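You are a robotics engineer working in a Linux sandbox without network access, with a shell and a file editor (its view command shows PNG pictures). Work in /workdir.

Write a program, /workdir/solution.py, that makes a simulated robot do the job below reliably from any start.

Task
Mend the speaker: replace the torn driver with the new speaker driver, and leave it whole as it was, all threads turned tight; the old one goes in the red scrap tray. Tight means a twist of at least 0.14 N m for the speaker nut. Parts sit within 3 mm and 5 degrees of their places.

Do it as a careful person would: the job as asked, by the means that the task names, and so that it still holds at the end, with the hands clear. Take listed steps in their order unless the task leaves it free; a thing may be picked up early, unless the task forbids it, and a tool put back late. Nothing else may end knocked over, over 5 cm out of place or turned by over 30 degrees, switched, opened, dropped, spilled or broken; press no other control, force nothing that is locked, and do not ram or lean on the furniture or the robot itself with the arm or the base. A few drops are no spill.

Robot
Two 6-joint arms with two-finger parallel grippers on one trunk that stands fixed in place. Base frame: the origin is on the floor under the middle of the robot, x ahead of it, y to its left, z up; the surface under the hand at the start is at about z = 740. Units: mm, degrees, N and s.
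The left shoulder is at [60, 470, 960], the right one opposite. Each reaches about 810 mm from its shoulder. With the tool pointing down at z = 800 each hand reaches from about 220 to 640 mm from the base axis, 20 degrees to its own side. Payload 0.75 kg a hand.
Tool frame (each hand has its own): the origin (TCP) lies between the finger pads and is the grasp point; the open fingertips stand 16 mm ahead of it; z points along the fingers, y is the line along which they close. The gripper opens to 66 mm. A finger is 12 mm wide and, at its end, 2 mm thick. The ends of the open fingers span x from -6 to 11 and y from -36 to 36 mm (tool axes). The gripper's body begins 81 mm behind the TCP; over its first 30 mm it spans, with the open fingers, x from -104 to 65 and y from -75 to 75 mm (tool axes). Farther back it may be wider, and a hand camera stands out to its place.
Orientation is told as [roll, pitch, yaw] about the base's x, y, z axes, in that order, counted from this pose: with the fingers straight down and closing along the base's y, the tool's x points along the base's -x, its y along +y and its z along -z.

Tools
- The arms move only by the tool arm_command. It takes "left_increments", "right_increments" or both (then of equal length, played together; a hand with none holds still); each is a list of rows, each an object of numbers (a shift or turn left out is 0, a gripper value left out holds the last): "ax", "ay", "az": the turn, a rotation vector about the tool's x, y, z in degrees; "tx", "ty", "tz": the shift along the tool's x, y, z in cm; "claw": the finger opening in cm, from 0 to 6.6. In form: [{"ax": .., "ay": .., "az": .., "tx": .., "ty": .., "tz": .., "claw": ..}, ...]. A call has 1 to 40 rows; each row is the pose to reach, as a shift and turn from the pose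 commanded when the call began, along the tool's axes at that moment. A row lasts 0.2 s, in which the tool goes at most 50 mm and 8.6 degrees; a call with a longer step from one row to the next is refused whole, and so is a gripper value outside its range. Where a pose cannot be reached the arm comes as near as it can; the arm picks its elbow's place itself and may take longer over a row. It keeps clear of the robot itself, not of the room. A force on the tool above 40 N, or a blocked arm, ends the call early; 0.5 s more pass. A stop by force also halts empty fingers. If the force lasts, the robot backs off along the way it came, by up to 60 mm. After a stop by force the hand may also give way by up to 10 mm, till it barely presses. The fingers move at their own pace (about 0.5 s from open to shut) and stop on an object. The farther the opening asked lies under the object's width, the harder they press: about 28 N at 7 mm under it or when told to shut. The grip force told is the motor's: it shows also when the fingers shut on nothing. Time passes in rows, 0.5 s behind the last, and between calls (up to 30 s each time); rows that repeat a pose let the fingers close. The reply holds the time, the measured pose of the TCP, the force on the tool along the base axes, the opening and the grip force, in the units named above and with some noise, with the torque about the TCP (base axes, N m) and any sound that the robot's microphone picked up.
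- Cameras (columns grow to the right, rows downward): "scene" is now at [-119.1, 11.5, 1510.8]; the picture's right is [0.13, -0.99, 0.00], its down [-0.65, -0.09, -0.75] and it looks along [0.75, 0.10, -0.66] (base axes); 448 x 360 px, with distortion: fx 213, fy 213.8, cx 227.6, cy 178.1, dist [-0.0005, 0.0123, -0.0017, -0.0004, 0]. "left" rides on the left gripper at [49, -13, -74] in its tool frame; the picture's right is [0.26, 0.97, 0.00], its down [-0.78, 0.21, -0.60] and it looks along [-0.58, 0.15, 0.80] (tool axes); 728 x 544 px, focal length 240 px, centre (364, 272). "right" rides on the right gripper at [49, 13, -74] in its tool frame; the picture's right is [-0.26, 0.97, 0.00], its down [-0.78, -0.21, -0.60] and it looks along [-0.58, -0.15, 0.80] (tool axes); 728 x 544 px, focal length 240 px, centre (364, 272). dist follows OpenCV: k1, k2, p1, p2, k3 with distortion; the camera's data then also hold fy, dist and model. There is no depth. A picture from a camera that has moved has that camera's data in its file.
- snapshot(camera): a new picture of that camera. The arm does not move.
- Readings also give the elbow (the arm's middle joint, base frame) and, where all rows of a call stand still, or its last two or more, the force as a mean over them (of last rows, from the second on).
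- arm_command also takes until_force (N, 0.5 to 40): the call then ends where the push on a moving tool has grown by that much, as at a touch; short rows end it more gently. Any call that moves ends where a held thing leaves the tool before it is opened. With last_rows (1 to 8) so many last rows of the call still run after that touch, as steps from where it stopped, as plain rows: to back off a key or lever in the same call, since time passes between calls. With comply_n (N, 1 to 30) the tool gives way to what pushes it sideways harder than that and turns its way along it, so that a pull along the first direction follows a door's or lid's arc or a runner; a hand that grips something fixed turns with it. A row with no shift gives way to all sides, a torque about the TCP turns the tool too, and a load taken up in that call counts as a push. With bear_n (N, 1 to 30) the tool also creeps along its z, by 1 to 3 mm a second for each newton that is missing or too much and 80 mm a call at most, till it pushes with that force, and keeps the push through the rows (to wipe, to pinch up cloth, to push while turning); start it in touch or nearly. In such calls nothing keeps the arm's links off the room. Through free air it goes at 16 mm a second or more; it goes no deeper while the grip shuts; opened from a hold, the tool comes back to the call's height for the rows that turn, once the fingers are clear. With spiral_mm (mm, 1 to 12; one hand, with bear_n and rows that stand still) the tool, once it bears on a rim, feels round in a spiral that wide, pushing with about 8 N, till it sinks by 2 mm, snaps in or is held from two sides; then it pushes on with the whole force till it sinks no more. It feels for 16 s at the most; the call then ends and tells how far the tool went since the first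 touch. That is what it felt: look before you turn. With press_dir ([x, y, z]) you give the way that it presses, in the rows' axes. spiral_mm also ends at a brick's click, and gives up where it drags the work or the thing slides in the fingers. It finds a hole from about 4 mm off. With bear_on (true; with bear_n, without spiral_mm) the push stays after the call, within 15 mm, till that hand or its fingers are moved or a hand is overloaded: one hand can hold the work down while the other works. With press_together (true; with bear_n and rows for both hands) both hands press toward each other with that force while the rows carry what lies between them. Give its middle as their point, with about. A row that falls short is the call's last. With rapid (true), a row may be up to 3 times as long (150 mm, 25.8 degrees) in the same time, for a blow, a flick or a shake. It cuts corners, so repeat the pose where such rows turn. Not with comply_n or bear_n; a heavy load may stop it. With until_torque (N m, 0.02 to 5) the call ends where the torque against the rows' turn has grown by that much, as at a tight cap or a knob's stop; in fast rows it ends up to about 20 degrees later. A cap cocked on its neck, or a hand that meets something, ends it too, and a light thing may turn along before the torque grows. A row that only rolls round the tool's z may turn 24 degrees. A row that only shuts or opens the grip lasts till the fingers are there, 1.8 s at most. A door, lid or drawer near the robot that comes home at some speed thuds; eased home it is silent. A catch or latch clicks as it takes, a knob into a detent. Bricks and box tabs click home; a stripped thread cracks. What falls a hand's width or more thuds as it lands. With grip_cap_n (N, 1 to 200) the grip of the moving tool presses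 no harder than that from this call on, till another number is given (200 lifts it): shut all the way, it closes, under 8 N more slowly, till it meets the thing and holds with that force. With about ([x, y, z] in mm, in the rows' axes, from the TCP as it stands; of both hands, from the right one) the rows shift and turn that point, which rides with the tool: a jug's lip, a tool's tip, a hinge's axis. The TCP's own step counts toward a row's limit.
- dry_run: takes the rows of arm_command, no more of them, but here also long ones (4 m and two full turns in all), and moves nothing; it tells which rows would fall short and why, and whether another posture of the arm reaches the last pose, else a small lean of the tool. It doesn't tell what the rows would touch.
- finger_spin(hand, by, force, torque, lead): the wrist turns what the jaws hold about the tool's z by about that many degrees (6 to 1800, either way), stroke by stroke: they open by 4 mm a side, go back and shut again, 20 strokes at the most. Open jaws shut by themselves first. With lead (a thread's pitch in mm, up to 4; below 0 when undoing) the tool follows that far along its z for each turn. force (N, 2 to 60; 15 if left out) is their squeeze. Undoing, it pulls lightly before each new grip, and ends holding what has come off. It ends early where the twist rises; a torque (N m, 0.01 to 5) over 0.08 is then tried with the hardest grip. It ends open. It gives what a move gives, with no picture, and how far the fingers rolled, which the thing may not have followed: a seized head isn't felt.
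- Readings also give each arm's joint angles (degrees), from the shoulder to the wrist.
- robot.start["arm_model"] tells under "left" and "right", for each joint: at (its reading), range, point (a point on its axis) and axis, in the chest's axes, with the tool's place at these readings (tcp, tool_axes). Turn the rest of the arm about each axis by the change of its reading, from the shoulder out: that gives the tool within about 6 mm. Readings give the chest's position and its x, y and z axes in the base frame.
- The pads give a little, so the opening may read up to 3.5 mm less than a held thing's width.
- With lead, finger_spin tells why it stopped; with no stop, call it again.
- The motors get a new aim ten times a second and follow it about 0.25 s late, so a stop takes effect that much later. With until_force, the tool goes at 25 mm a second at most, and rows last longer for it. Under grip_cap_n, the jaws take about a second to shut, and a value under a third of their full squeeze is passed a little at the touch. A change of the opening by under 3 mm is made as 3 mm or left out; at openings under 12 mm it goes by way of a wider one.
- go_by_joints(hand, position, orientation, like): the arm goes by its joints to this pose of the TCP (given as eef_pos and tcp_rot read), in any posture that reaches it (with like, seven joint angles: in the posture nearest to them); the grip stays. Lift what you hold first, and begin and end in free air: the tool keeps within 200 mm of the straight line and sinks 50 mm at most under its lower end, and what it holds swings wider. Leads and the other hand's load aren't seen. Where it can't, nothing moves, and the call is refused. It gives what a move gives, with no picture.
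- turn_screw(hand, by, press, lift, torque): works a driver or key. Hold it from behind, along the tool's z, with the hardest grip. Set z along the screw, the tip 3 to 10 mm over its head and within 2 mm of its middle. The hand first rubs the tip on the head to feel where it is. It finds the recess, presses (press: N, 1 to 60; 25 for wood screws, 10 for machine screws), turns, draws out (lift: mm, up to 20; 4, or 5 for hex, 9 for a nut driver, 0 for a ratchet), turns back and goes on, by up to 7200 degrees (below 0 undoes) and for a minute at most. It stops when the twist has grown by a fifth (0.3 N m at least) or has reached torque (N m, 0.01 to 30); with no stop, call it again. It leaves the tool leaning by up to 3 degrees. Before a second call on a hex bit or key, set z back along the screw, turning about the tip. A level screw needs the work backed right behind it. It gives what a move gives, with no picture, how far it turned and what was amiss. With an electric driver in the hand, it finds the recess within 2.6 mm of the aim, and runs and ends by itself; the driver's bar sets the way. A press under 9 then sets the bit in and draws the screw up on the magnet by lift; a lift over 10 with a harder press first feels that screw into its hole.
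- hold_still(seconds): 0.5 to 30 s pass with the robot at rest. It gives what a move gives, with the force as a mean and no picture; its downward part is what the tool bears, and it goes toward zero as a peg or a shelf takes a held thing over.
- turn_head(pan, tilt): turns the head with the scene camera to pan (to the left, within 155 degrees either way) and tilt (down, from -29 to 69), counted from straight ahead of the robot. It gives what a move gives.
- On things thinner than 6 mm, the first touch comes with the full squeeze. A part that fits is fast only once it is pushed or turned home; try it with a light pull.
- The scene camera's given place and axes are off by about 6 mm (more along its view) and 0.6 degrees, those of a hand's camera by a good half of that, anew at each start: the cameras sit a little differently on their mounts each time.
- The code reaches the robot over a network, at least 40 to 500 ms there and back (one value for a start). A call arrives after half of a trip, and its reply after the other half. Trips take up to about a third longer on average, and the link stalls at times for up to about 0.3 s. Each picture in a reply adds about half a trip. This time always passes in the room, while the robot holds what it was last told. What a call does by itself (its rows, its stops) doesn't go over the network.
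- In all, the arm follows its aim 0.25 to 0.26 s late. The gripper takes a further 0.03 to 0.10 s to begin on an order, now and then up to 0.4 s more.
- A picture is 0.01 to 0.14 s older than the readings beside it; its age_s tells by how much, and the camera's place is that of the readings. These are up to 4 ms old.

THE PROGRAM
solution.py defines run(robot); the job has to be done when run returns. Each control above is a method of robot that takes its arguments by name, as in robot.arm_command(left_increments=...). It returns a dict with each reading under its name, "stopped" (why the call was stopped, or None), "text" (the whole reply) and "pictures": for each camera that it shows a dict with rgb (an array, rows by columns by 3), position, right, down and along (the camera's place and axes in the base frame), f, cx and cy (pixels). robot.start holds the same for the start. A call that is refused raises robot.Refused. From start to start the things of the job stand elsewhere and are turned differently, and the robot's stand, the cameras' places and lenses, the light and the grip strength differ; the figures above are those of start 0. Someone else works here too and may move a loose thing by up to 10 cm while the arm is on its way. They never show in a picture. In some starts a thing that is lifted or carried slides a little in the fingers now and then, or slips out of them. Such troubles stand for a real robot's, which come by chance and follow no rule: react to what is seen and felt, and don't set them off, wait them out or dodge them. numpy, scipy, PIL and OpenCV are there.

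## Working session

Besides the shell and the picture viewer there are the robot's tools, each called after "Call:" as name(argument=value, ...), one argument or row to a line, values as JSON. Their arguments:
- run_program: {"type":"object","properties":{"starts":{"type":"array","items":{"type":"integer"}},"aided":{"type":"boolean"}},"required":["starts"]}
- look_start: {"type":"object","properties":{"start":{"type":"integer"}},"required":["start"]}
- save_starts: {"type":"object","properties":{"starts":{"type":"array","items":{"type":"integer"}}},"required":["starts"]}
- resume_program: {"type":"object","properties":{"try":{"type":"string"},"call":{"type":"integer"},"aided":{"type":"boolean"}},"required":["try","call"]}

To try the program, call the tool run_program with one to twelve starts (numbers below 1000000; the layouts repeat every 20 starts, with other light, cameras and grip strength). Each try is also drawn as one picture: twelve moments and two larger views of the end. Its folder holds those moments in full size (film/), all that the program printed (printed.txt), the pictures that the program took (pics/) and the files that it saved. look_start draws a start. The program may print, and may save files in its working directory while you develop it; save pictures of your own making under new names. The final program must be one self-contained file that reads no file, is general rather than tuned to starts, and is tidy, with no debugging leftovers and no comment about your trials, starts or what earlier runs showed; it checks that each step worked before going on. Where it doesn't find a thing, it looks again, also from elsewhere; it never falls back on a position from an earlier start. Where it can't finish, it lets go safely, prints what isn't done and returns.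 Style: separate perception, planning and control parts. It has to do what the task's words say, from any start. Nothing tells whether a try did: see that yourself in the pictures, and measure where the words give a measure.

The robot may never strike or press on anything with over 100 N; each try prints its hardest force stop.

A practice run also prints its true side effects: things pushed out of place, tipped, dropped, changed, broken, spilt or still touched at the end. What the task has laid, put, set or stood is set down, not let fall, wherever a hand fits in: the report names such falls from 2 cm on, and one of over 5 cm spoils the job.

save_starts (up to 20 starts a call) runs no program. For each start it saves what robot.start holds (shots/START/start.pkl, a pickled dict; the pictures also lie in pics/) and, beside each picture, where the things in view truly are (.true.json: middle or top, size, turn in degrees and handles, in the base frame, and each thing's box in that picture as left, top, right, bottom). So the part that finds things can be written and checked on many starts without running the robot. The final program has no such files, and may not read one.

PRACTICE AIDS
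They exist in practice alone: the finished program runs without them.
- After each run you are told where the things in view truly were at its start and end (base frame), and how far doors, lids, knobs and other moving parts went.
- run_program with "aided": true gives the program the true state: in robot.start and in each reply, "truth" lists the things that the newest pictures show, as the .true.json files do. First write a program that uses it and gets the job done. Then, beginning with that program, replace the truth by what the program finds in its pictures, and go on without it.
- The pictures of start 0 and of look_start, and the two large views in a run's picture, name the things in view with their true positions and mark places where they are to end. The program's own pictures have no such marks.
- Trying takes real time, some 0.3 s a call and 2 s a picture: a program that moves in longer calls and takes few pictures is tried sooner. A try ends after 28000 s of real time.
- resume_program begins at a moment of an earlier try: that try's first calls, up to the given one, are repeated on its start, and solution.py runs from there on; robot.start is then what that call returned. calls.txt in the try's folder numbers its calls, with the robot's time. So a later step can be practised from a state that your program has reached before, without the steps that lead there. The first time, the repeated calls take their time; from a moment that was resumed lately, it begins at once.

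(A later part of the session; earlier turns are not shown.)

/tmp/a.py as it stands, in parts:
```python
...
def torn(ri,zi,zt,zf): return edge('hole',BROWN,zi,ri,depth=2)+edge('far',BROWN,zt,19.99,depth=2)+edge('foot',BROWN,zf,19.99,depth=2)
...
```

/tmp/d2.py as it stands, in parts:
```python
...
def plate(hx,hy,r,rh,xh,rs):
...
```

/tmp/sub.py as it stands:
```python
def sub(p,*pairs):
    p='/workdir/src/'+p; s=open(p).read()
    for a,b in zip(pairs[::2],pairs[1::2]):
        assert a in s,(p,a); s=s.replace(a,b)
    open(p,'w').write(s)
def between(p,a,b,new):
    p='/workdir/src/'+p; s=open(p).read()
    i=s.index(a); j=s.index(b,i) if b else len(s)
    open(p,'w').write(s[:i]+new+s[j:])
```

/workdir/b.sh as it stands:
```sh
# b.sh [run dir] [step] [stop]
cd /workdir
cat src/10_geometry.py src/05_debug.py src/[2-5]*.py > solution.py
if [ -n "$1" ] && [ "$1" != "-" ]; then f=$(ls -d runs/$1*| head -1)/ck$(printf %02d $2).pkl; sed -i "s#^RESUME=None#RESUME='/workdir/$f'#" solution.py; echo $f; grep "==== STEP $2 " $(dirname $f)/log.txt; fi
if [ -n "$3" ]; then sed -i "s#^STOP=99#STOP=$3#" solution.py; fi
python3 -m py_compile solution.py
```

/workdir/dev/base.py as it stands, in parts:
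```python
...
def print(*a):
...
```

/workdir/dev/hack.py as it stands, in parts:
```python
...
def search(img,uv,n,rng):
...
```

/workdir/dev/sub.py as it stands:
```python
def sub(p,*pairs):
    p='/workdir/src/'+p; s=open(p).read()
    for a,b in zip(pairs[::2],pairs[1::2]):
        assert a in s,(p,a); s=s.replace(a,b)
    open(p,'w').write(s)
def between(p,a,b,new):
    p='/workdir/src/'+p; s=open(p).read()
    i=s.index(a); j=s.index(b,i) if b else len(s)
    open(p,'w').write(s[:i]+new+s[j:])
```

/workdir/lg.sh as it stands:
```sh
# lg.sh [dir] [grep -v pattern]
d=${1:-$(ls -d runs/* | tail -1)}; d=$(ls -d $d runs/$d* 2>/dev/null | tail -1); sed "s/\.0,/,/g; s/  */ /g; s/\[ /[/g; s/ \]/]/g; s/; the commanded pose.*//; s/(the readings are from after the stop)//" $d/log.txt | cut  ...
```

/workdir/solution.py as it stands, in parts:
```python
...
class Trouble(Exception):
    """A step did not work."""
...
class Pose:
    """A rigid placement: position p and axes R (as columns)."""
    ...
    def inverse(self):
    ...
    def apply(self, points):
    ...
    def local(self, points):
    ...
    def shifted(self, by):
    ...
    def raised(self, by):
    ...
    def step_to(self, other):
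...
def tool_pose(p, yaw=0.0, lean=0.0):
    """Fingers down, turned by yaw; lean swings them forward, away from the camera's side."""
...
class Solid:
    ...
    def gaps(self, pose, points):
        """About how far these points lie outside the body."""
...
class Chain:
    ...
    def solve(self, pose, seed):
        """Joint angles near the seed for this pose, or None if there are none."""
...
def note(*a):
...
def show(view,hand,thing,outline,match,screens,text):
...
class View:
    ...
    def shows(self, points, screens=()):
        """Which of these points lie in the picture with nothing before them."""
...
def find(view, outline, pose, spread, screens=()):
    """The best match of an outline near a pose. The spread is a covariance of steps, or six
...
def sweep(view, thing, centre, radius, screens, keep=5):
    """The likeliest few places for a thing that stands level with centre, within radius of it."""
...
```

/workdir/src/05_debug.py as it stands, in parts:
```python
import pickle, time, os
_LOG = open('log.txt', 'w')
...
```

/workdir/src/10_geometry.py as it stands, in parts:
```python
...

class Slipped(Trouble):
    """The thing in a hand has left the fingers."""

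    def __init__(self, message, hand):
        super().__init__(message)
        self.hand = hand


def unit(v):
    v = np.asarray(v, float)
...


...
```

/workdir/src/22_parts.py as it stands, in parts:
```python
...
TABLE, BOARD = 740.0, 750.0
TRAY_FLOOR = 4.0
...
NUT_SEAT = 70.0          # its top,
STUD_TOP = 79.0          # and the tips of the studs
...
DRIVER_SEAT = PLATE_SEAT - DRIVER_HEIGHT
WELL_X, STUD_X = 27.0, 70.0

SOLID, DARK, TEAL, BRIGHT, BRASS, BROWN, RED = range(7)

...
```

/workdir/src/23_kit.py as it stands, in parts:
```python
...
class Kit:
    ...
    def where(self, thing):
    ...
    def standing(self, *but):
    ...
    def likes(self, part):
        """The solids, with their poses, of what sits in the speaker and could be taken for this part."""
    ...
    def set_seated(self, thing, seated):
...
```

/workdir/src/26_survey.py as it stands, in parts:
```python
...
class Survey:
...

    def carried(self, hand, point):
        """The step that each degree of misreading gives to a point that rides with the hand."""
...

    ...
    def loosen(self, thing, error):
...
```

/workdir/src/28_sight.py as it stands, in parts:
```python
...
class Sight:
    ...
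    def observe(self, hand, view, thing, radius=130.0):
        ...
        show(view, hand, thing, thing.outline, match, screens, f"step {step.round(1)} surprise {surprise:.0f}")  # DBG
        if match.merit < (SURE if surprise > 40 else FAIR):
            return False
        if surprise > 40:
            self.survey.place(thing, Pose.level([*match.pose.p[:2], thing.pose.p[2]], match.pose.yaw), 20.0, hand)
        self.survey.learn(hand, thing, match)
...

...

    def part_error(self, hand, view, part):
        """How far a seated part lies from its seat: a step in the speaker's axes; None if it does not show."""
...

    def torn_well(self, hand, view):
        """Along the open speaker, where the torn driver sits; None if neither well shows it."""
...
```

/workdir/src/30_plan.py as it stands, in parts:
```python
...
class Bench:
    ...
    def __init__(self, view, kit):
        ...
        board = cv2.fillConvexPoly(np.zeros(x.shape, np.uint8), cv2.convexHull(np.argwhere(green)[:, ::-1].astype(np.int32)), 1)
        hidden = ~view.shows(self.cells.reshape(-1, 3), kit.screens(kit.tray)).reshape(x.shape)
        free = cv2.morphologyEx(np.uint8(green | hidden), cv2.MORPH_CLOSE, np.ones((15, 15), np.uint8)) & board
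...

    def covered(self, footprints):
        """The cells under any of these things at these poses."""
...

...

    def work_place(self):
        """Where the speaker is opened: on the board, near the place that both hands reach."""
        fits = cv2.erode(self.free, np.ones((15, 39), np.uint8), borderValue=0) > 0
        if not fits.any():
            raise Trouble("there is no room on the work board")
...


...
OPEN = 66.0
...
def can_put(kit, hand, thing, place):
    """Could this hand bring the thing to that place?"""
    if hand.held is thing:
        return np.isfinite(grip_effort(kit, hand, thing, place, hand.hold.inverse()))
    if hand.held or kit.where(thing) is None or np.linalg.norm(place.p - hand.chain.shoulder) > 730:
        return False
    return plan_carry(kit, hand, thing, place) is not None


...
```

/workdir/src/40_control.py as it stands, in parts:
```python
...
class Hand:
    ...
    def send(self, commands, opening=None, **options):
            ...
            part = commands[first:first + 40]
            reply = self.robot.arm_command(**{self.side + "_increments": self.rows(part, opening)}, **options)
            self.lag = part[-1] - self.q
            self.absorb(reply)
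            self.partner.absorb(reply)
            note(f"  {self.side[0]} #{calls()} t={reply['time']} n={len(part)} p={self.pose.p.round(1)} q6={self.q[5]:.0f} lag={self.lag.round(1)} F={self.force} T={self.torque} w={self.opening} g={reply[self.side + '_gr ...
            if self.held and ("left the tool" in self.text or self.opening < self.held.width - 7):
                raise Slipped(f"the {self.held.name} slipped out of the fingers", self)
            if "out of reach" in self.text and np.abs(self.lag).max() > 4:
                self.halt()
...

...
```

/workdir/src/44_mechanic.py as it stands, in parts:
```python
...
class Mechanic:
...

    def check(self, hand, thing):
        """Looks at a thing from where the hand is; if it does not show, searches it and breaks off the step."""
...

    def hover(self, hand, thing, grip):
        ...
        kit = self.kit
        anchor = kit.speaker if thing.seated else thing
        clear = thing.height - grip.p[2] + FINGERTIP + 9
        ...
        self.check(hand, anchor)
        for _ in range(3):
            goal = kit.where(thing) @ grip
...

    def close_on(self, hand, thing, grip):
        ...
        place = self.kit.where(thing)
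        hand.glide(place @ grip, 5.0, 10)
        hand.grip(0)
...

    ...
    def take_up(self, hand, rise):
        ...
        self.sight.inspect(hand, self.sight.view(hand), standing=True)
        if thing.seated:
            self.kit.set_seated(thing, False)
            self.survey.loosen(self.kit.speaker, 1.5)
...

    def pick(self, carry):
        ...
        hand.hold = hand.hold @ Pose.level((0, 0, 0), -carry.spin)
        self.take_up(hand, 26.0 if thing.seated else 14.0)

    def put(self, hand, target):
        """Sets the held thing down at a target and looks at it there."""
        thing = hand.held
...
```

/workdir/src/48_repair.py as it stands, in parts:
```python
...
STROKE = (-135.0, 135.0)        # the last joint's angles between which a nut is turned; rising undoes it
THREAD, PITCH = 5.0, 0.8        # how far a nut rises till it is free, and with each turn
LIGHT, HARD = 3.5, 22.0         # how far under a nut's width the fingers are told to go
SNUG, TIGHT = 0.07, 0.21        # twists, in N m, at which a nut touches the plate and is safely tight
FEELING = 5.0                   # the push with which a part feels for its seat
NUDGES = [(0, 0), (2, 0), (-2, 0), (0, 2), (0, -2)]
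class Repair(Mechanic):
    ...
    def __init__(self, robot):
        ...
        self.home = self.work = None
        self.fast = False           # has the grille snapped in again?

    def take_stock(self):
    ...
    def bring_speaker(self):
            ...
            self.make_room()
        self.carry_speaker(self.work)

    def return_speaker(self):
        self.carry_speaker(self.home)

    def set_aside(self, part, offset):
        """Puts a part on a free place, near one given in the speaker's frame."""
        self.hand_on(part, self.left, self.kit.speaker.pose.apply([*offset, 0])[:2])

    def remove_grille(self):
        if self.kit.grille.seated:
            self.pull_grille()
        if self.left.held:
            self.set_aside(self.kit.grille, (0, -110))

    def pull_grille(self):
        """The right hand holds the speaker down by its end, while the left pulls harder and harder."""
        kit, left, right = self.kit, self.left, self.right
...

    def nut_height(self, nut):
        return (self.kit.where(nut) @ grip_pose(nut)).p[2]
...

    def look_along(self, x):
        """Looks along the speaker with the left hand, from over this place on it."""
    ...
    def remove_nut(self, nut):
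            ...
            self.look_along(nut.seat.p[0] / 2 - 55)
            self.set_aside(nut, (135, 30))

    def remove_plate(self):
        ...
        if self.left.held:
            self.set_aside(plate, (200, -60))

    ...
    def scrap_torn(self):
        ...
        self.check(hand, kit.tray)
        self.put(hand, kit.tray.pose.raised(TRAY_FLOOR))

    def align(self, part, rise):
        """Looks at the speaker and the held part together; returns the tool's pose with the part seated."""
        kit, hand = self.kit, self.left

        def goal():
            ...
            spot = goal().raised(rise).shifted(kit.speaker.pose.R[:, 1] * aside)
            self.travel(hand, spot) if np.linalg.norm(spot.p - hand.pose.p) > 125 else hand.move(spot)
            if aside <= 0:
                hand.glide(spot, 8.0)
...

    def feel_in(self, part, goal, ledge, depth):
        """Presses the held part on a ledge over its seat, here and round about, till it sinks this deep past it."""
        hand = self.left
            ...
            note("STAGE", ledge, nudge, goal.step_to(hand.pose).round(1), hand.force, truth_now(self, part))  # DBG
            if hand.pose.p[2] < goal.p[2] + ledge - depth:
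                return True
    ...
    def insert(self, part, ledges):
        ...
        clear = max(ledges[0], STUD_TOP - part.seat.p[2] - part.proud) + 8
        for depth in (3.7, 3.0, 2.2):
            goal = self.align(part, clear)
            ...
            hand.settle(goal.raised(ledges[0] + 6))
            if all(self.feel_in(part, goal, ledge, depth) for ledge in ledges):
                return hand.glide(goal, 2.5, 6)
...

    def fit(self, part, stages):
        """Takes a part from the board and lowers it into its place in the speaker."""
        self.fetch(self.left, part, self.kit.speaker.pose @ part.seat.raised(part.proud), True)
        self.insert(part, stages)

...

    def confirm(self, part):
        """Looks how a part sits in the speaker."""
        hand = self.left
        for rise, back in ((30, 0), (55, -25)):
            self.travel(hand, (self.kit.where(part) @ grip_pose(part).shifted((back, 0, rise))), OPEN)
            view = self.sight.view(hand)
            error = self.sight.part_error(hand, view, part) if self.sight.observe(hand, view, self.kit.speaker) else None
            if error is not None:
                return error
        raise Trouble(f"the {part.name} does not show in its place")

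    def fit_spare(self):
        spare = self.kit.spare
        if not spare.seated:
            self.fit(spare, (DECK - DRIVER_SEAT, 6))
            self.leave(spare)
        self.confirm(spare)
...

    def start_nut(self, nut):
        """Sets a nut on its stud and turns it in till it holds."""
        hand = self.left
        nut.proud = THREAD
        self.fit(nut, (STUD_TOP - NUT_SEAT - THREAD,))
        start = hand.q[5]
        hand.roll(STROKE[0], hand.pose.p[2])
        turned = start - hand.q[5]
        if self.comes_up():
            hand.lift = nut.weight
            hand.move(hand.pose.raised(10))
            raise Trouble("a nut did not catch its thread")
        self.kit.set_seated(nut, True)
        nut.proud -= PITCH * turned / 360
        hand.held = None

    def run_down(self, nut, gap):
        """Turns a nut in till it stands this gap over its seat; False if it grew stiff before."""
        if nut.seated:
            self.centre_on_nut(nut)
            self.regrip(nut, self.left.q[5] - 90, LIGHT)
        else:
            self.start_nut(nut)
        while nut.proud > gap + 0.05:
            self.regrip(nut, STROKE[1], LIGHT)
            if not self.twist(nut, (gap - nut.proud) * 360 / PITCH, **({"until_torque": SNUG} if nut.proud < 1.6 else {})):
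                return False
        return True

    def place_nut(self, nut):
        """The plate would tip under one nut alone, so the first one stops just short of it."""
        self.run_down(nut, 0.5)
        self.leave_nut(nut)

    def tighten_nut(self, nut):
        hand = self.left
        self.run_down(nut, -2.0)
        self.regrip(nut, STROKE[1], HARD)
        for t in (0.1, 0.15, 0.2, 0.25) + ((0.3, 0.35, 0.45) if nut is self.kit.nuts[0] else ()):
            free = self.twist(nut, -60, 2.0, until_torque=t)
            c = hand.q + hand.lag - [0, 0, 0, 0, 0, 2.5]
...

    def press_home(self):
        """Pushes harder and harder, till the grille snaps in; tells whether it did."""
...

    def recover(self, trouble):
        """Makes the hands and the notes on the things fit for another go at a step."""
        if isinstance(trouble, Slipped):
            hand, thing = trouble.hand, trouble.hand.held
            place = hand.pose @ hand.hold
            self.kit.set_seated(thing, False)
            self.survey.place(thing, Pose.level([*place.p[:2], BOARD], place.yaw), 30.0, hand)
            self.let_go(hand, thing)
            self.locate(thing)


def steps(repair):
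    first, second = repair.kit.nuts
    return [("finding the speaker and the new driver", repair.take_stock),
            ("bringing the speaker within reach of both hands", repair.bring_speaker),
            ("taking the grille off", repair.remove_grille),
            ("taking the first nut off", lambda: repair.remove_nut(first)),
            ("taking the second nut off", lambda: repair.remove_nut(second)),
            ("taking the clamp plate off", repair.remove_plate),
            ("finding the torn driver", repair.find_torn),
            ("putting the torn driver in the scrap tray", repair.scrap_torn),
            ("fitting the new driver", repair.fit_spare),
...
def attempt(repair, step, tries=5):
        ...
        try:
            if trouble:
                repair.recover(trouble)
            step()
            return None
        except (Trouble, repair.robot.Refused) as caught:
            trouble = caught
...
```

```bash
cd /workdir && cat > /tmp/ed.py <<'EOF'
exec(open('/workdir/dev/sub.py').read())
sub('22_parts.py','WELL_X, STUD_X = 27.0, 70.0\n','WELL_X, STUD_X = 27.0, 70.0\nTHREAD, PITCH = 5.0, 0.8 # how far a nut rises till it is free, and with each turn\n'.replace('0.8 #','0.8  #'))
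open('/workdir/src/23_kit.py','a').write('''
    def lodge(self, part, pose):
        """Notes where a part has come to lie, in the speaker's frame: in its seat, or loose."""
        error, nut = pose.p - part.seat.p, part in self.nuts
        self.set_seated(part, np.linalg.norm(error[:2]) < 3 and error[2] < 3 + nut * (THREAD - 1) and pose.tilt < 6.5)
        part.proud = float(np.clip(error[2], 0, nut * THREAD))
        part.perch = None if part.seated else pose
''')
sub('26_survey.py','''    def carried(self''','''    def distrust(self, hand):
        """Allows for the misreading being other than was thought."""
        slot = self.slots[hand]
        self.doubt[slot, slot] += 0.3 * MISREADING ** 2

    def carried(self''')
sub('28_sight.py',
'''        if match.merit < (SURE if surprise > 40 else FAIR):
            return False
        if surprise > 40:
''','''        if match.merit < (SURE if surprise > 30 else FAIR):
            return False
        if step[2:5] @ np.linalg.solve(spread[2:5, 2:5], step[2:5]) > 20:
            self.survey.distrust(hand)
        if surprise > 30:
''')
between('28_sight.py','    def part_error(','    def torn_well(','''    def lodged(self, hand, view, part, anywhere=False):
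        """A part's pose in the speaker's frame, near its seat or anywhere on top; None if it does not show there."""
        speaker, outline = self.kit.speaker, part.outline[part.outline.layer != SOLID]
        self.in_sight(hand, view, speaker)
        screens = self.kit.screens(speaker, part) + self.kit.likes(part)
        guesses = [(speaker.pose @ part.seat.raised(part.proud), [2.5, 2.5, 6, 3, 3, 2])]
        for level in np.arange(part.seat.p[2], STUD_TOP + 6, 14) if anywhere else ():
            guesses += [(pose, [4, 4, 7, 8, 8, 6]) for pose in sweep(view, part, speaker.pose.raised(level), 95, screens, 2)]
        matches = [find(view, outline, pose, np.multiply(spread, [1] * 5 + [not part.round]), screens)
                   for pose, spread in guesses]
        match = max(matches, key=lambda one: one.merit)
        pose = speaker.pose.inverse() @ match.pose
        show(view, hand, part, outline, match, screens, f"part {part.seat.step_to(pose).round(1)}")  # DBG
        on_top = (np.abs(pose.p[:2]) < speaker.half + 5).all() and pose.p[2] > part.seat.p[2] - 6
        return pose if on_top and match.merit > FAIR + 0.05 else None

''')
sub('30_plan.py',
'''        hidden = ~view.shows(''','''        self.board = board
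        hidden = ~view.shows(''',
'''    def covered(self''','''    def level(self, point):
        """The height at which a thing lies that has come down at this point."""
        distances = np.linalg.norm(self.cells[..., :2] - point[:2], axis=2)
        return BOARD if self.board.flat[distances.argmin()] else TABLE + TRAY_FLOOR / 2

    def covered(self''')

sub('44_mechanic.py',
'anchor = kit.speaker if thing.seated else thing','anchor = thing if thing.pose else kit.speaker',
'hand.glide(place @ grip, 5.0, 10)','hand.settle(place @ grip, 2.5, 5.0)',
'''        if thing.seated:
            self.kit.set_seated(thing, False)''','''        if thing.pose is None:
            self.kit.set_seated(thing, False)''',
'26.0 if thing.seated else 14.0','14.0 if thing.pose else 26.0',
'"""Sets the held thing down at a target and looks at it there."""','"""Sets the held thing down at a target."""',
'''        if hand.held is thing:
            return
        if hand.partner.held''','''        if hand.held is thing:
            return
        if hand.partner.held is not thing and self.kit.where(thing) is None:
            self.locate(thing)
        if hand.partner.held''',
'''    def check(self, hand, thing):''','''    def search(self, thing, place):
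        """Finds a thing that has got away at this place: on the speaker, or round about."""
        kit, hand = self.kit, self.left
        kit.set_seated(thing, False)
        if thing.seat and kit.speaker.solid.gaps(kit.speaker.pose, [*place.p[:2], BOARD]) < thing.half[1] + 40:
            self.survey.loosen(kit.speaker, 3.0)
            for x, rise in ((-30, 170), (20, 200)):
                self.travel(hand, kit.speaker.pose @ tool_pose((x, 0, rise)), OPEN)
                view = self.sight.view(hand)
                self.sight.observe(hand, view, kit.speaker, 0)
                pose = self.sight.lodged(hand, view, thing, anywhere=True)
                if pose:
                    return kit.lodge(thing, pose)
        level = self.bench.level(place.p)
        self.survey.place(thing, Pose.level([*place.p[:2], level], place.yaw), 30.0)
        self.locate(thing, level)

    def check(self, hand, thing):''')
open('/workdir/src/44_mechanic.py','a').write('''
    def free_hands(self):
        """After a trouble, eases both hands off whatever they touch; loose things stay in the fingers."""
        for hand in self.hands:
            if hand.held and hand.held.seated:
                hand.held = None
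            hand.lift = hand.held.weight if hand.held else 0.0
            if hand.pose.p[2] < BOARD + 125:
                hand.send([hand.q + hand.sag(hand.q)] * 2, None if hand.held else min(OPEN, max(hand.opening, 22) + 16))
                hand.move(hand.within_reach(hand.pose.raised(30)), pace=15.0)

    def lay_down(self, footprints=()):
        """Puts whatever the hands hold on free places nearby."""
        for hand in self.hands:
            if hand.held:
                place = self.bench.place(hand.held, hand.pose.p[:2], lambda pose: can_put(self.kit, hand, hand.held, pose), footprints)
                if place is None:
                    raise Trouble(f"there is no place within reach for the {hand.held.name}")
                self.put(hand, place)
''')

sub('48_repair.py',
'''THREAD, PITCH = 5.0, 0.8        # how far a nut rises till it is free, and with each turn
LIGHT, HARD = 3.5, 22.0         # how far under a nut's width the fingers are told to go
SNUG, TIGHT = 0.07, 0.21        # twists, in N m, at which a nut touches the plate and is safely tight
''','''SNUG, TIGHT = 0.09, 0.18        # twists, in N m, at which a nut has met the plate and is safely tight
''',
'''        self.fast = False           # has the grille snapped in again?
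''','''        self.on_bench = False       # is the speaker to stay at the work place?
        self.drags = []             # the twists read while the nuts turned freely
        self.fast = False           # has the grille snapped in again?
''',
'''        self.carry_speaker(self.work)

    def return_speaker(self):
''','''        self.carry_speaker(self.work)
        self.on_bench = True

    def keep_speaker(self):
        """Brings the speaker back to the work place if it has strayed from there."""
        speaker = self.kit.speaker
        if speaker.pose is None and not any(hand.held is speaker for hand in self.hands):
            self.locate(speaker)
        if self.on_bench and (speaker.pose is None or np.abs(self.work.step_to(speaker.pose)).max() > 45):
            if speaker.pose:
                self.lay_down(work_footprints(self.kit, self.work))
            self.work = self.bench.work_place(self.kit.standing(speaker))
            self.carry_speaker(self.work)

    def return_speaker(self):
        self.on_bench = False
''',
'''        """Puts a part on a free place, near one given in the speaker's frame."""
        self.hand_on(part, self.left, self.kit.speaker.pose.apply([*offset, 0])[:2])
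''','''        """Puts a part that has come off on a free place, near one given in the speaker's frame."""
        if part.perch or any(hand.held is part for hand in self.hands):
            self.hand_on(part, self.left, self.kit.speaker.pose.apply([*offset, 0])[:2])
''',
'''        if self.left.held:
            self.set_aside(self.kit.grille, (0, -110))''','''        self.set_aside(self.kit.grille, (0, -110))''',
'''            self.set_aside(nut, (135, 30))''','''        self.set_aside(nut, (135, 30))''',
'''        if self.left.held:
            self.set_aside(plate, (200, -60))''','''        self.set_aside(plate, (200, -60))''',
'''        self.put(hand, kit.tray.pose.raised(TRAY_FLOOR))
''','''        self.put(hand, kit.tray.pose.raised(TRAY_FLOOR))
        hand.move(hand.within_reach(hand.pose.raised(45)), opening=OPEN)
        self.check(hand, kit.torn)
        if np.linalg.norm((kit.torn.pose.p - kit.tray.pose.p)[:2]) > 25:
            raise Trouble("the torn driver does not lie in the tray")
''',
'''            self.travel(hand, spot) if np.linalg.norm(spot.p - hand.pose.p) > 125 else hand.move(spot)
''','''            if np.linalg.norm(spot.p - hand.pose.p) < 125 and hand.pose.p[2] > spot.p[2] - 6:
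                hand.move(spot)
            else:
                self.travel(hand, spot)
''',
'''    def feel_in(self, part, goal, ledge, depth):
        """Presses the held part on a ledge over its seat, here and round about, till it sinks this deep past it."""''',
'''    def feel_in(self, part, goal, ledge):
        """Presses the held part on a ledge over its seat, here and round about, till it sinks past it."""''',
'< goal.p[2] + ledge - depth:','< goal.p[2] + ledge - min(3.0, 0.55 * ledge):',
'for depth in (3.7, 3.0, 2.2):','for _ in range(3):',
'self.feel_in(part, goal, ledge, depth)','self.feel_in(part, goal, ledge)',
'def fit(self, part, stages):','def fit(self, part, ledges):','self.insert(part, stages)','self.insert(part, ledges)')
sub('30_plan.py',
'''    def work_place(self):
        """Where the speaker is opened: on the board, near the place that both hands reach."""
        fits = cv2.erode(self.free, np.ones((15, 39), np.uint8), borderValue=0) > 0
''','''    def work_place(self, others=()):
        """Where the speaker is opened: on the board and clear of other things, near the place that both hands reach."""
        cover = cv2.dilate(self.covered([(other, other.pose) for other in others]), np.ones((17, 41), np.uint8))
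        fits = cv2.erode(self.free, np.ones((15, 39), np.uint8), borderValue=0) > cover
''')
between('48_repair.py','    def nut_height(','    def look_along(','''    def nut_centre(self, nut):
        """Where the pads belong on the nut that is between them."""
        return np.r_[self.left.pads[:2], (self.kit.where(nut) @ grip_pose(nut)).p[2]]

    def check_pinch(self, nut):
        hand = self.left
        if not -3 < hand.opening - nut.width < 3 or abs(hand.pads[2] - self.nut_centre(nut)[2]) > 5:
            self.leave_nut(nut)
            raise Trouble("the fingers did not hold the nut")

    def regrip(self, nut, angle):
        """Takes a new grip on a nut, with the last joint at this angle.

        A grip across the last one brings the nut to the middle of the pads.
        """
        hand, centre = self.left, self.nut_centre(nut)
        hand.lift = 0.0
        hand.send([hand.over(centre, hand.q[5])] * 2, nut.width + 24)
        for _ in range(3):
            hand.spin(centre, angle, 17)
            hand.learn_rest(0.5)
            note("   XERR", (hand.pose.local(centre) - [PAD, 0, 0]).round(1))  # DBG
            if (np.abs(hand.pose.local(centre) - [PAD, 0, 0]) < [1.8, 4.0, 2.5]).all():
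                break
        hand.grip(0)
        self.check_pinch(nut)

    def screw(self, nut, by, pace=None, rest=0, **options):
        """Turns the gripped nut out (or in) by this many degrees, briskly or at a pace; False if it grew stiff."""
        hand, start, centre = self.left, self.left.q[5], self.nut_centre(nut)
        hand.lift = -3.0 if pace else -2.0 * (by < 0)
        free = hand.roll(centre, start + by, pace, rest, **options) if pace else hand.spin(centre, start + by, **options)
        nut.proud = float(np.clip(nut.proud + PITCH * (hand.q[5] - start) / 360, -0.5, THREAD))
        note("   proud", round(nut.proud, 2), "twist", round(hand.twist, 2))  # DBG
        self.check_pinch(nut)
        return free

    def pinch_nut(self, nut):
        """Lowers the fingers round a nut on its stud and grips it twice, crosswise."""
        hand = self.left
        self.hover(hand, nut, grip_pose(nut))
        hand.glide(self.kit.where(nut) @ grip_pose(nut), 4.0, 8)
        hand.grip(0)
        self.check_pinch(nut)
        self.regrip(nut, hand.q[5] - 90)

    def follow_nut(self, nut):
        """The speaker has gone along with the gripped nut, and may have turned round it."""
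        speaker, centre = self.kit.speaker, self.nut_centre(nut)
        speaker.pose = speaker.pose.shifted((centre - self.kit.where(nut).p) * [1, 1, 0])
        self.survey.swing(speaker, centre, 8.0)
        self.survey.loosen(speaker, 2.0)

    def leave_nut(self, nut):
        self.follow_nut(nut)
        self.let_go(self.left, nut)

    def comes_up(self):
        """Tries with a light pull whether the gripped nut is free; if not, the hand eases off again."""
        hand, start = self.left, self.left.pose
        hand.glide(start, lift=4.0)
        rise, pull = hand.pose.p[2] - start.p[2], -hand.force[2]
        note("PULL", round(rise, 1), hand.force)  # DBG
        if rise > 1.7 * pull - 1.2:
            return True
        hand.glide(start, calming=6, lift=0.0)
        return False

    def take_nut(self, nut):
        self.follow_nut(nut)
        self.left.held, self.left.hold = nut, grip_pose(nut).inverse()
        self.take_up(self.left, 12.0)

    def undo_nut(self, nut):
        stroke = STROKE[1] - STROKE[0]
        self.pinch_nut(nut)
        self.screw(nut, 90, 6.0)
        for _ in range(16):
            last = nut.proud + PITCH * stroke / 360 > THREAD + 0.2
            self.regrip(nut, STROKE[0])
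            self.screw(nut, stroke)
            if last and self.comes_up():
                return self.take_nut(nut)
        self.leave_nut(nut)
        raise Trouble("a nut did not come free")

''')
between('48_repair.py','    def confirm(','    def fit_spare(','''    def confirm(self, part):
        """Looks whether a part sits in its place in the speaker."""
        kit, hand, seat = self.kit, self.left, self.kit.where(part)
        for rise, back in ((30, 0), (55, -25)):
            self.travel(hand, seat @ grip_pose(part).shifted((back, 0, rise)), OPEN)
            view = self.sight.view(hand)
            pose = self.sight.observe(hand, view, kit.speaker) and self.sight.lodged(hand, view, part)
            if pose:
                kit.lodge(part, pose)
                break
        else:
            self.search(part, seat)
        if not part.seated:
            raise Trouble(f"the {part.name} does not sit in its place")

''')
between('48_repair.py','    def start_nut(','    def press_home(','''    def start_nut(self, nut):
        """Sets a nut on its stud and turns it in till it holds."""
        hand = self.left
        nut.proud = THREAD
        self.fit(nut, (STUD_TOP - NUT_SEAT - THREAD,))
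        start = hand.q[5]
        hand.lift = -2.0
        hand.spin(hand.pads, STROKE[0])
        if self.comes_up():
            raise Trouble("a nut did not catch its thread")
        self.kit.set_seated(nut, True)
        nut.proud -= PITCH * (start - STROKE[0]) / 360
        hand.held = None

    def run_down(self, nut):
        """Turns a nut in briskly, till it stands just short of the plate."""
        self.pinch_nut(nut) if nut.seated else self.start_nut(nut)
        for _ in range(14):
            if nut.proud < SHORT + 0.05:
                break
            self.regrip(nut, STROKE[1])
            if self.screw(nut, max(STROKE[0] - STROKE[1], (SHORT - nut.proud) * 360 / PITCH), until_torque=SNUG + 0.03):
                self.drags.append(self.left.twist)
            elif nut.proud < SHORT + 1:
                break

    def place_nut(self, nut):
        """The plate would tip under one nut alone, so the first one is left just short of it."""
        self.run_down(nut)
        self.leave_nut(nut)

    def wring(self, nut):
        """Turns the gripped nut on in small steps, reading the twist after each; returns the greatest."""
        drag, twists, peak, stiff = np.clip(np.median(self.drags or [0.08]), 0.04, 0.14), [], 0.0, 0
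        while peak < TIGHT and stiff < 11 and self.left.q[5] > STROKE[0] - 20:
            self.screw(nut, -5.0, 3.0, 4)
            twists.append(self.left.twist - drag)
            peak = max(peak, sum(twists[-3:]) / 3)
            stiff += peak > SNUG
            if len(twists) > 7 and peak < SNUG / 2:
                break
        note("WRING", round(drag, 3), np.round(twists, 2), round(peak, 3))  # DBG
        return peak

    def tighten_nut(self, nut):
        self.run_down(nut)
        wanted = TIGHT
        for _ in range(9):
            self.regrip(nut, STROKE[1])
            if not self.screw(nut, -190, 6.0, until_torque=SNUG):
                peak = self.wring(nut)
                if peak >= wanted:
                    return self.leave_nut(nut)
                wanted = max(wanted - 0.015 * (peak > SNUG), 0.15)
        if self.comes_up():
            self.take_nut(nut)
        else:
            self.leave_nut(nut)
        raise Trouble("a nut did not grow tight")

''')
sub('48_repair.py','FEELING = 5.0 ','SHORT = 0.5                     # how far over the plate brisk turning ends\nFEELING = 5.0 ')
between('48_repair.py','    def recover(','def steps(','''    def recover(self, trouble):
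        """Makes the hands and the notes on the things fit for another go at a step."""
        if isinstance(trouble, Slipped):
            hand, thing = trouble.hand, trouble.hand.held
            place, hand.held = hand.pose @ hand.hold, None
            self.free_hands()
            self.search(thing, place)
        else:
            self.free_hands()
        self.keep_speaker()

    def give_up(self):
        """Sets down what the hands hold and draws them back, as far as that can be done."""
        for action in (self.free_hands, self.lay_down, self.stand_back):
            try:
                action()
            except Trouble as trouble:
                print(f"While letting go, {trouble}.")


''')
sub('48_repair.py','tries=5','tries=6',
'''        if trouble:
            print(f"Stopped''','''        if trouble:
            repair.give_up()
            print(f"Stopped''',
'except (Trouble, repair.robot.Refused) as caught:','except Trouble as caught:')
sub('40_control.py','''            reply = self.robot.arm_command(**{self.side + "_increments": self.rows(part, opening)}, **options)
''','''            try:
                reply = self.robot.arm_command(**{self.side + "_increments": self.rows(part, opening)}, **options)
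            except self.robot.Refused as refusal:
                raise Trouble(f"a move of the {self.side} arm was refused ({refusal})") from refusal
''')
EOF
python3 /tmp/ed.py && sh b.sh && python3 -m pyflakes solution.py 2>/dev/null | head; grep -n "LIGHT\|HARD\|centre_on_nut\|nut_height\|upright(\|part_error\|\.twist(" solution.py
```

```text
(no output)
```

```bash
cd /workdir && cat > /tmp/ed.py <<'EOF'
exec(open('/workdir/dev/sub.py').read())
between('10_geometry.py','class Slipped','def unit','''class Slipped(Trouble):
    """A thing has left the fingers at this place."""

    def __init__(self, thing, place):
        super().__init__(f"the {thing.name} slipped out of the fingers")
        self.thing, self.place = thing, place


''')
sub('40_control.py','''                raise Slipped(f"the {self.held.name} slipped out of the fingers", self)
''','''                thing, self.held, self.lift = self.held, None, 0.0
                raise Slipped(thing, self.pose @ self.hold)
''')
between('48_repair.py','''        hand.glide(start, lift=4.0)''','''        hand.glide(start, calming=6, lift=0.0)''','''        for lift in (4.0, 6.5):
            hand.glide(start, lift=lift)
            rise, pull = hand.pose.p[2] - start.p[2], -hand.force[2]
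            note("PULL", round(rise, 1), hand.force)  # DBG
            if rise > max(2.2, 1.7 * pull - 1.2):
                return True
            if pull > 2.6:
                break
''')
between('48_repair.py','''        if isinstance(trouble, Slipped):''','''        self.keep_speaker()''','''        self.free_hands()
        if isinstance(trouble, Slipped):
            self.search(trouble.thing, trouble.place)
''')
sub('48_repair.py','''        except Trouble as caught:
            trouble = caught
            note("TROUBLE", caught)  # DBG
''','''        except Exception as caught:     # whatever went wrong, the hands must still let go safely
            trouble = caught
            note("TROUBLE", caught, "" if isinstance(caught, Trouble) else traceback.format_exc())  # DBG
''','except Trouble as trouble:','except Exception as trouble:')
sub('05_debug.py','import pickle, time, os','import pickle, time, os, traceback')
EOF
python3 /tmp/ed.py && sh b.sh
```

```text
(no output)
```

Call:
run_program(
  starts=[24,29],
  aided=true,
)

```text
start 24: the program ran to its end; ended at 1610 s after 588 calls; force stops 0; side effects: none; picture: runs/030_start24/film.png
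truly, at the start (base frame, mm): speaker body middle [422.0, 101.0, 789.0], turned -120.0 degrees; speaker driver middle [393.0, -67.0, 763.0], turned -46.0 degrees; speaker grille middle [422.0, 101.0, 817.0], turned -120.0 degrees; red scrap tray top [398.0, -292.0, 744.0], turned -86.0 degrees; scrap tray middle [398.0, -292.0, 750.0], turned -86.0 degrees; work board middle [452.0, 130.0, 745.0], turned -91.0 degrees; speaker leaflet middle [626.0, 128.0, 883.0], turned -91.0 degrees
truly, at the end (base frame, mm): speaker body middle [420.0, 101.0, 789.0], turned -120.0 degrees; speaker grille middle [420.0, 101.0, 817.0], turned -120.0 degrees; torn driver middle [400.0, -291.0, 757.0], turned -115.0 degrees; red scrap tray top [399.0, -291.0, 744.0], turned -86.0 degrees; scrap tray middle [399.0, -291.0, 750.0], turned -86.0 degrees
The speaker is mended and the torn driver lies in the scrap tray.

start 29: the program ran to its end; ended at 728 s after 272 calls; force stops 0; side effects: none; picture: runs/030_start29/film.png
truly, at the start (base frame, mm): speaker body middle [308.0, -23.0, 789.0], turned -100.0 degrees; speaker driver middle [451.0, 195.0, 763.0], turned 68.0 degrees; speaker grille middle [308.0, -23.0, 817.0], turned -100.0 degrees; red scrap tray top [404.0, -289.0, 744.0], turned -74.0 degrees; work board middle [468.0, 144.0, 745.0], turned -90.0 degrees; scrap tray middle [404.0, -289.0, 750.0], turned -74.0 degrees; speaker leaflet middle [641.0, 144.0, 883.0], turned -90.0 degrees
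truly, at the end (base frame, mm): speaker body middle [340.0, 78.0, 789.0], turned -82.0 degrees; speaker driver middle [336.0, 104.0, 798.0], turned -96.0 degrees; speaker driver middle [451.0, 195.0, 763.0], turned 68.0 degrees; driver clamp middle [339.0, 78.0, 815.0], turned -82.0 degrees; speaker nut middle [332.0, 106.0, 815.0], turned -65.0 degrees; speaker nut middle [308.0, 236.0, 756.0], turned -76.0 degrees; speaker grille middle [461.0, 265.0, 771.0], turned -180.0 degrees; torn driver middle [343.0, 51.0, 798.0], turned -83.0 degrees; red scrap tray top [404.0, -289.0, 744.0], turned -74.0 degrees; scrap tray middle [404.0, -289.0, 750.0], turned -74.0 degrees; work board middle [468.0, 144.0, 745.0], turned -90.0 degrees
Stopped, as the fingers did not get the nut. Not done: taking the second nut off; taking the clamp plate off; finding the torn driver; putting the torn driver in the scrap tray; fitting the new driver; fitting the clamp plate; screwing the first nut on; screwing the second nut on and tight; screwing the first nut tight; pressing the grille on; putting the speaker back; drawing the hands back.
```

```bash
cd /workdir; sh lg.sh 030_start24 | grep -v '^ [lr] #' | grep -v '^ at \|^ settle\|proud\|XERR' | grep -v '^SEE.*surprise\|^SEE.*held' | cut -c1-170; grep XERR runs/030_start24/log.txt | sed 's/ *XERR//; s/  */ /g' | tr '\n' ' '
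```

```text
==== STEP 0 finding the speaker and the new driver call 0 real 0 cpu 1
SPOT speaker [(array([430., 117.]), 61, 136, 0.96), (array([518., 158.]), 165, 136, 0.35), (array([485., 88.]), 155, 137, 0.36), (array([469., 60.]), -3, 88, 0.31), (arra
SPOT new driver [(array([401., -54.]), 90, 65, 0.88), (array([438., 187.]), 90, 25, 0.68), (array([561., 126.]), 90, 66, 0.42), (array([193., 200.]), 90, 65, 0.28), (arra
SPOT scrap tray [(array([407., -282.]), 94, 98, 1.0), (array([406., -281.]), 94, 98, 1.0), (array([405., -277.]), 4, 98, 0.68)]
==== STEP 1 bringing the speaker within reach of both hands call 8 real 21 cpu 9
==== STEP 2 taking the grille off call 44 real 102 cpu 14
==== STEP 3 taking the first nut off call 82 real 216 cpu 17
PULL 8.4 [1.7 -2.5 -0.5]
==== STEP 4 taking the second nut off call 153 real 456 cpu 24
TROUBLE the left arm could not go its way 
PULL 6.9 [1.9 -1.4 -0.7]
==== STEP 5 taking the clamp plate off call 244 real 723 cpu 34
==== STEP 6 finding the torn driver call 260 real 754 cpu 36
WELLS {-27.0: 0.890625, 27.0: 0.0}
==== STEP 7 putting the torn driver in the scrap tray call 262 real 757 cpu 37
==== STEP 8 fitting the new driver call 287 real 804 cpu 41
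STAGE 16.0 (0, 0) [-1.6 2.4 10.5 0.6 0.6 0.1] [2.3 -3.7 -1.9] true [0.9 0.3 13.] yaw 106.0 tilt 2 body [347, 113, 789.0] -85.0 0
STAGE 6 (0, 0) [-2.5 2.4 -1.4 0.6 0.7 -0.1] [2.7 -3.3 -2.4] true [-0.1 0.4 1.] yaw 106.0 tilt 2 body [346, 114, 789.0] -85.0 0
SEE 54 l new driver n=48 share=1.00 part [-0.7 0.6 -1.1 1. 2.2 0.]
==== STEP 9 fitting the clamp plate call 314 real 882 cpu 47
STAGE 18.0 (0, 0) [-1.5 1. 12.1 0.6 0.5 -0.] [2.6 -4.3 -0.6] true [1.1 0.9 14.5] yaw -85.0 tilt 1 body [346, 114, 789.0] -85.0 0
STAGE 6 (0, 0) [-1.7 1.4 0.7 0.5 0.6 -0.] [0.2 -1.2 -1.7] true [1.1 0.9 2.5] yaw -85.0 tilt 1 body [346, 114, 789.0] -85.0 0
SEE 63 l clamp plate n=132 share=0.98 part [0.1 -0. -1. -0.4 -0.1 0.]
==== STEP 10 screwing the first nut on call 339 real 945 cpu 51
TROUBLE the nut has been moved 
STAGE 4.0 (0, 0) [-2.1 -0. -0.5 0.4 0.4 -0.3] [1.1 -1.8 1.1] true [-0.2 -0.1 5.] yaw 50.0 tilt 0 body [345, 114, 789.0] -86.0 0
PULL 0.3 [0.1 0.5 -4.6]
==== STEP 11 screwing the second nut on and tight call 412 real 1228 cpu 61
TROUBLE the nut was not where it had been 
STAGE 4.0 (0, 0) [-2.6 1.4 0. 0.5 0.5 -0.1] [-0.7 -0.4 -0.2] true [0.1 -0.9 5.] yaw -21.0 tilt 0 body [321, 105, 789.0] -86.0 0
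PULL 0.5 [-0.7 0.8 -5.2]
WRING 0.094 [0.02 0.13 0.09 0.16 0.12 0.21 0.24] 0.192
==== STEP 12 screwing the first nut tight call 493 real 1590 cpu 78
WRING 0.094 [0.03 -0. 0.01 -0.04 -0.01 0.02 0.02 0.01] 0.018
WRING 0.094 [0.1 0.13 0.11 0.07 0.14 0.09 0.13 0.17 0.17 0.19 0.22] 0.191
==== STEP 13 pressing the grille on call 533 real 1751 cpu 80
TROUBLE the speaker was not where it had been 
STAGE 33.0 (0, 0) [-1.5 2.1 28.8 0.6 0.5 -0.] [0.7 -1.2 -1.] true [3. -0.1 27.] yaw -89.0 tilt 1 body [314, 131, 789.0] -89.0 0
STAGE 24.0 (0, 0) [-2.5 2.7 18.4 0.8 0.6 -0.] [-0.7 0.4 -1.6] true [3. 1.9 17.] yaw -89.0 tilt 1 body [314, 131, 789.0] -89.0 0
STAGE 15.0 (0, 0) [-2.9 2.6 10.4 0.7 0.7 -0.] [-1.8 1.5 -1.3] true [3. 1.9 9.] yaw -89.0 tilt 1 body [314, 131, 789.0] -89.0 0
SEE 102 l grille n=64 share=0.98 part [-0. -0. 0.7 -0. 0.1 0.]
==== STEP 14 putting the speaker back call 569 real 1865 cpu 93
==== STEP 15 drawing the hands back call 587 real 1922 cpu 95
The speaker is mended and the torn driver lies in the scrap tray.
 [-0.5 -0.9 0.7]  [ 3.7 -3.6 -1.7]  [-1.5 1.6 0.1]  [ 1.3 0.1 -2.2]  [-1.3 0.9 -2.7]  [-1.2 1.6 2.8]  [-1. 0.5 1.5]  [-0.1 -0.3 -3.6]  [0.3 1. 3.6]  [-0.5 -0.8 3.4]  [ 0.5 -0.3 -4.1]  [-1.1 0. 1.9]  [ 0.3 0. -4.5]  [0.5 1.4 2.4]  [ 1.1 0.5 -5.3]  [-1.3 -0.2 4.2]  [-1.1 -0.7 2.4]  [ 1.8 0.9 -5.2]  [-1.6 -0.5 3.6]  [-0.3 -0.2 1.8]  [ 0.2 0.7 -3.1]  [-0.1 1. 1.5]  [-0.6 -0.1 -1. ]  [-0.6 0.1 -1.9]  [-0.9 -0.9 -0. ]  [-0.1 -0.1 -0.3]  [ 0.7 0.3 -0.1]  [ 0.1 1.1 -1.6]  [-0.1 -0.4 0.9]  [ 0.5 -0.8 0. ]  [ 0.2 0.6 -0. ]  [-0.1 -0.5 0.3]  [-0.6 -0.5 -5.6]  [-0.2 0.5 2.8]  [0.2 0.2 1.1]  [ 0.8 -1.3 -5.3]  [0.1 0. 3. ]  [0.1 0.1 2.2]  [-0.1 -0.4 -5.1]  [-0.9 1. 3.1]  [ 0.2 -0.1 2.5]  [ 0.4 -0.4 -4.5]  [0.6 0.6 2.8]  [-0.2 -0.2 1. ]  [ 0. 0.1 -3.9]  [-0.6 1.9 4.7]  [-0.3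 -1.2 1.3]  [ 2.6 2.9 -3.8]  [-1.4 -1.2 1.5]  [ 0.9 0.6 -3.1]  [-1.2 -1.2 1.9]  [-0. 1.3 -2. ]  [ 0.4 0.9 -0.6]  [ 0.2 -0.1 -1.1]  [ 0.1 -0.1 -0.6]  [-0.9 -0.3 -0.3]  [-0.4 0.5 -0.7]  [ 1.4 -0.1 0.2]  [-0.4 -0.2 3.6]  [-0.5 0.7 1.2]  [-0.2 -0.7 0.2]  [ 0.6 -1.9 -0.4]  [-0.5 0.7 0.3]  [ 0.9 -0. -1.2] 
```

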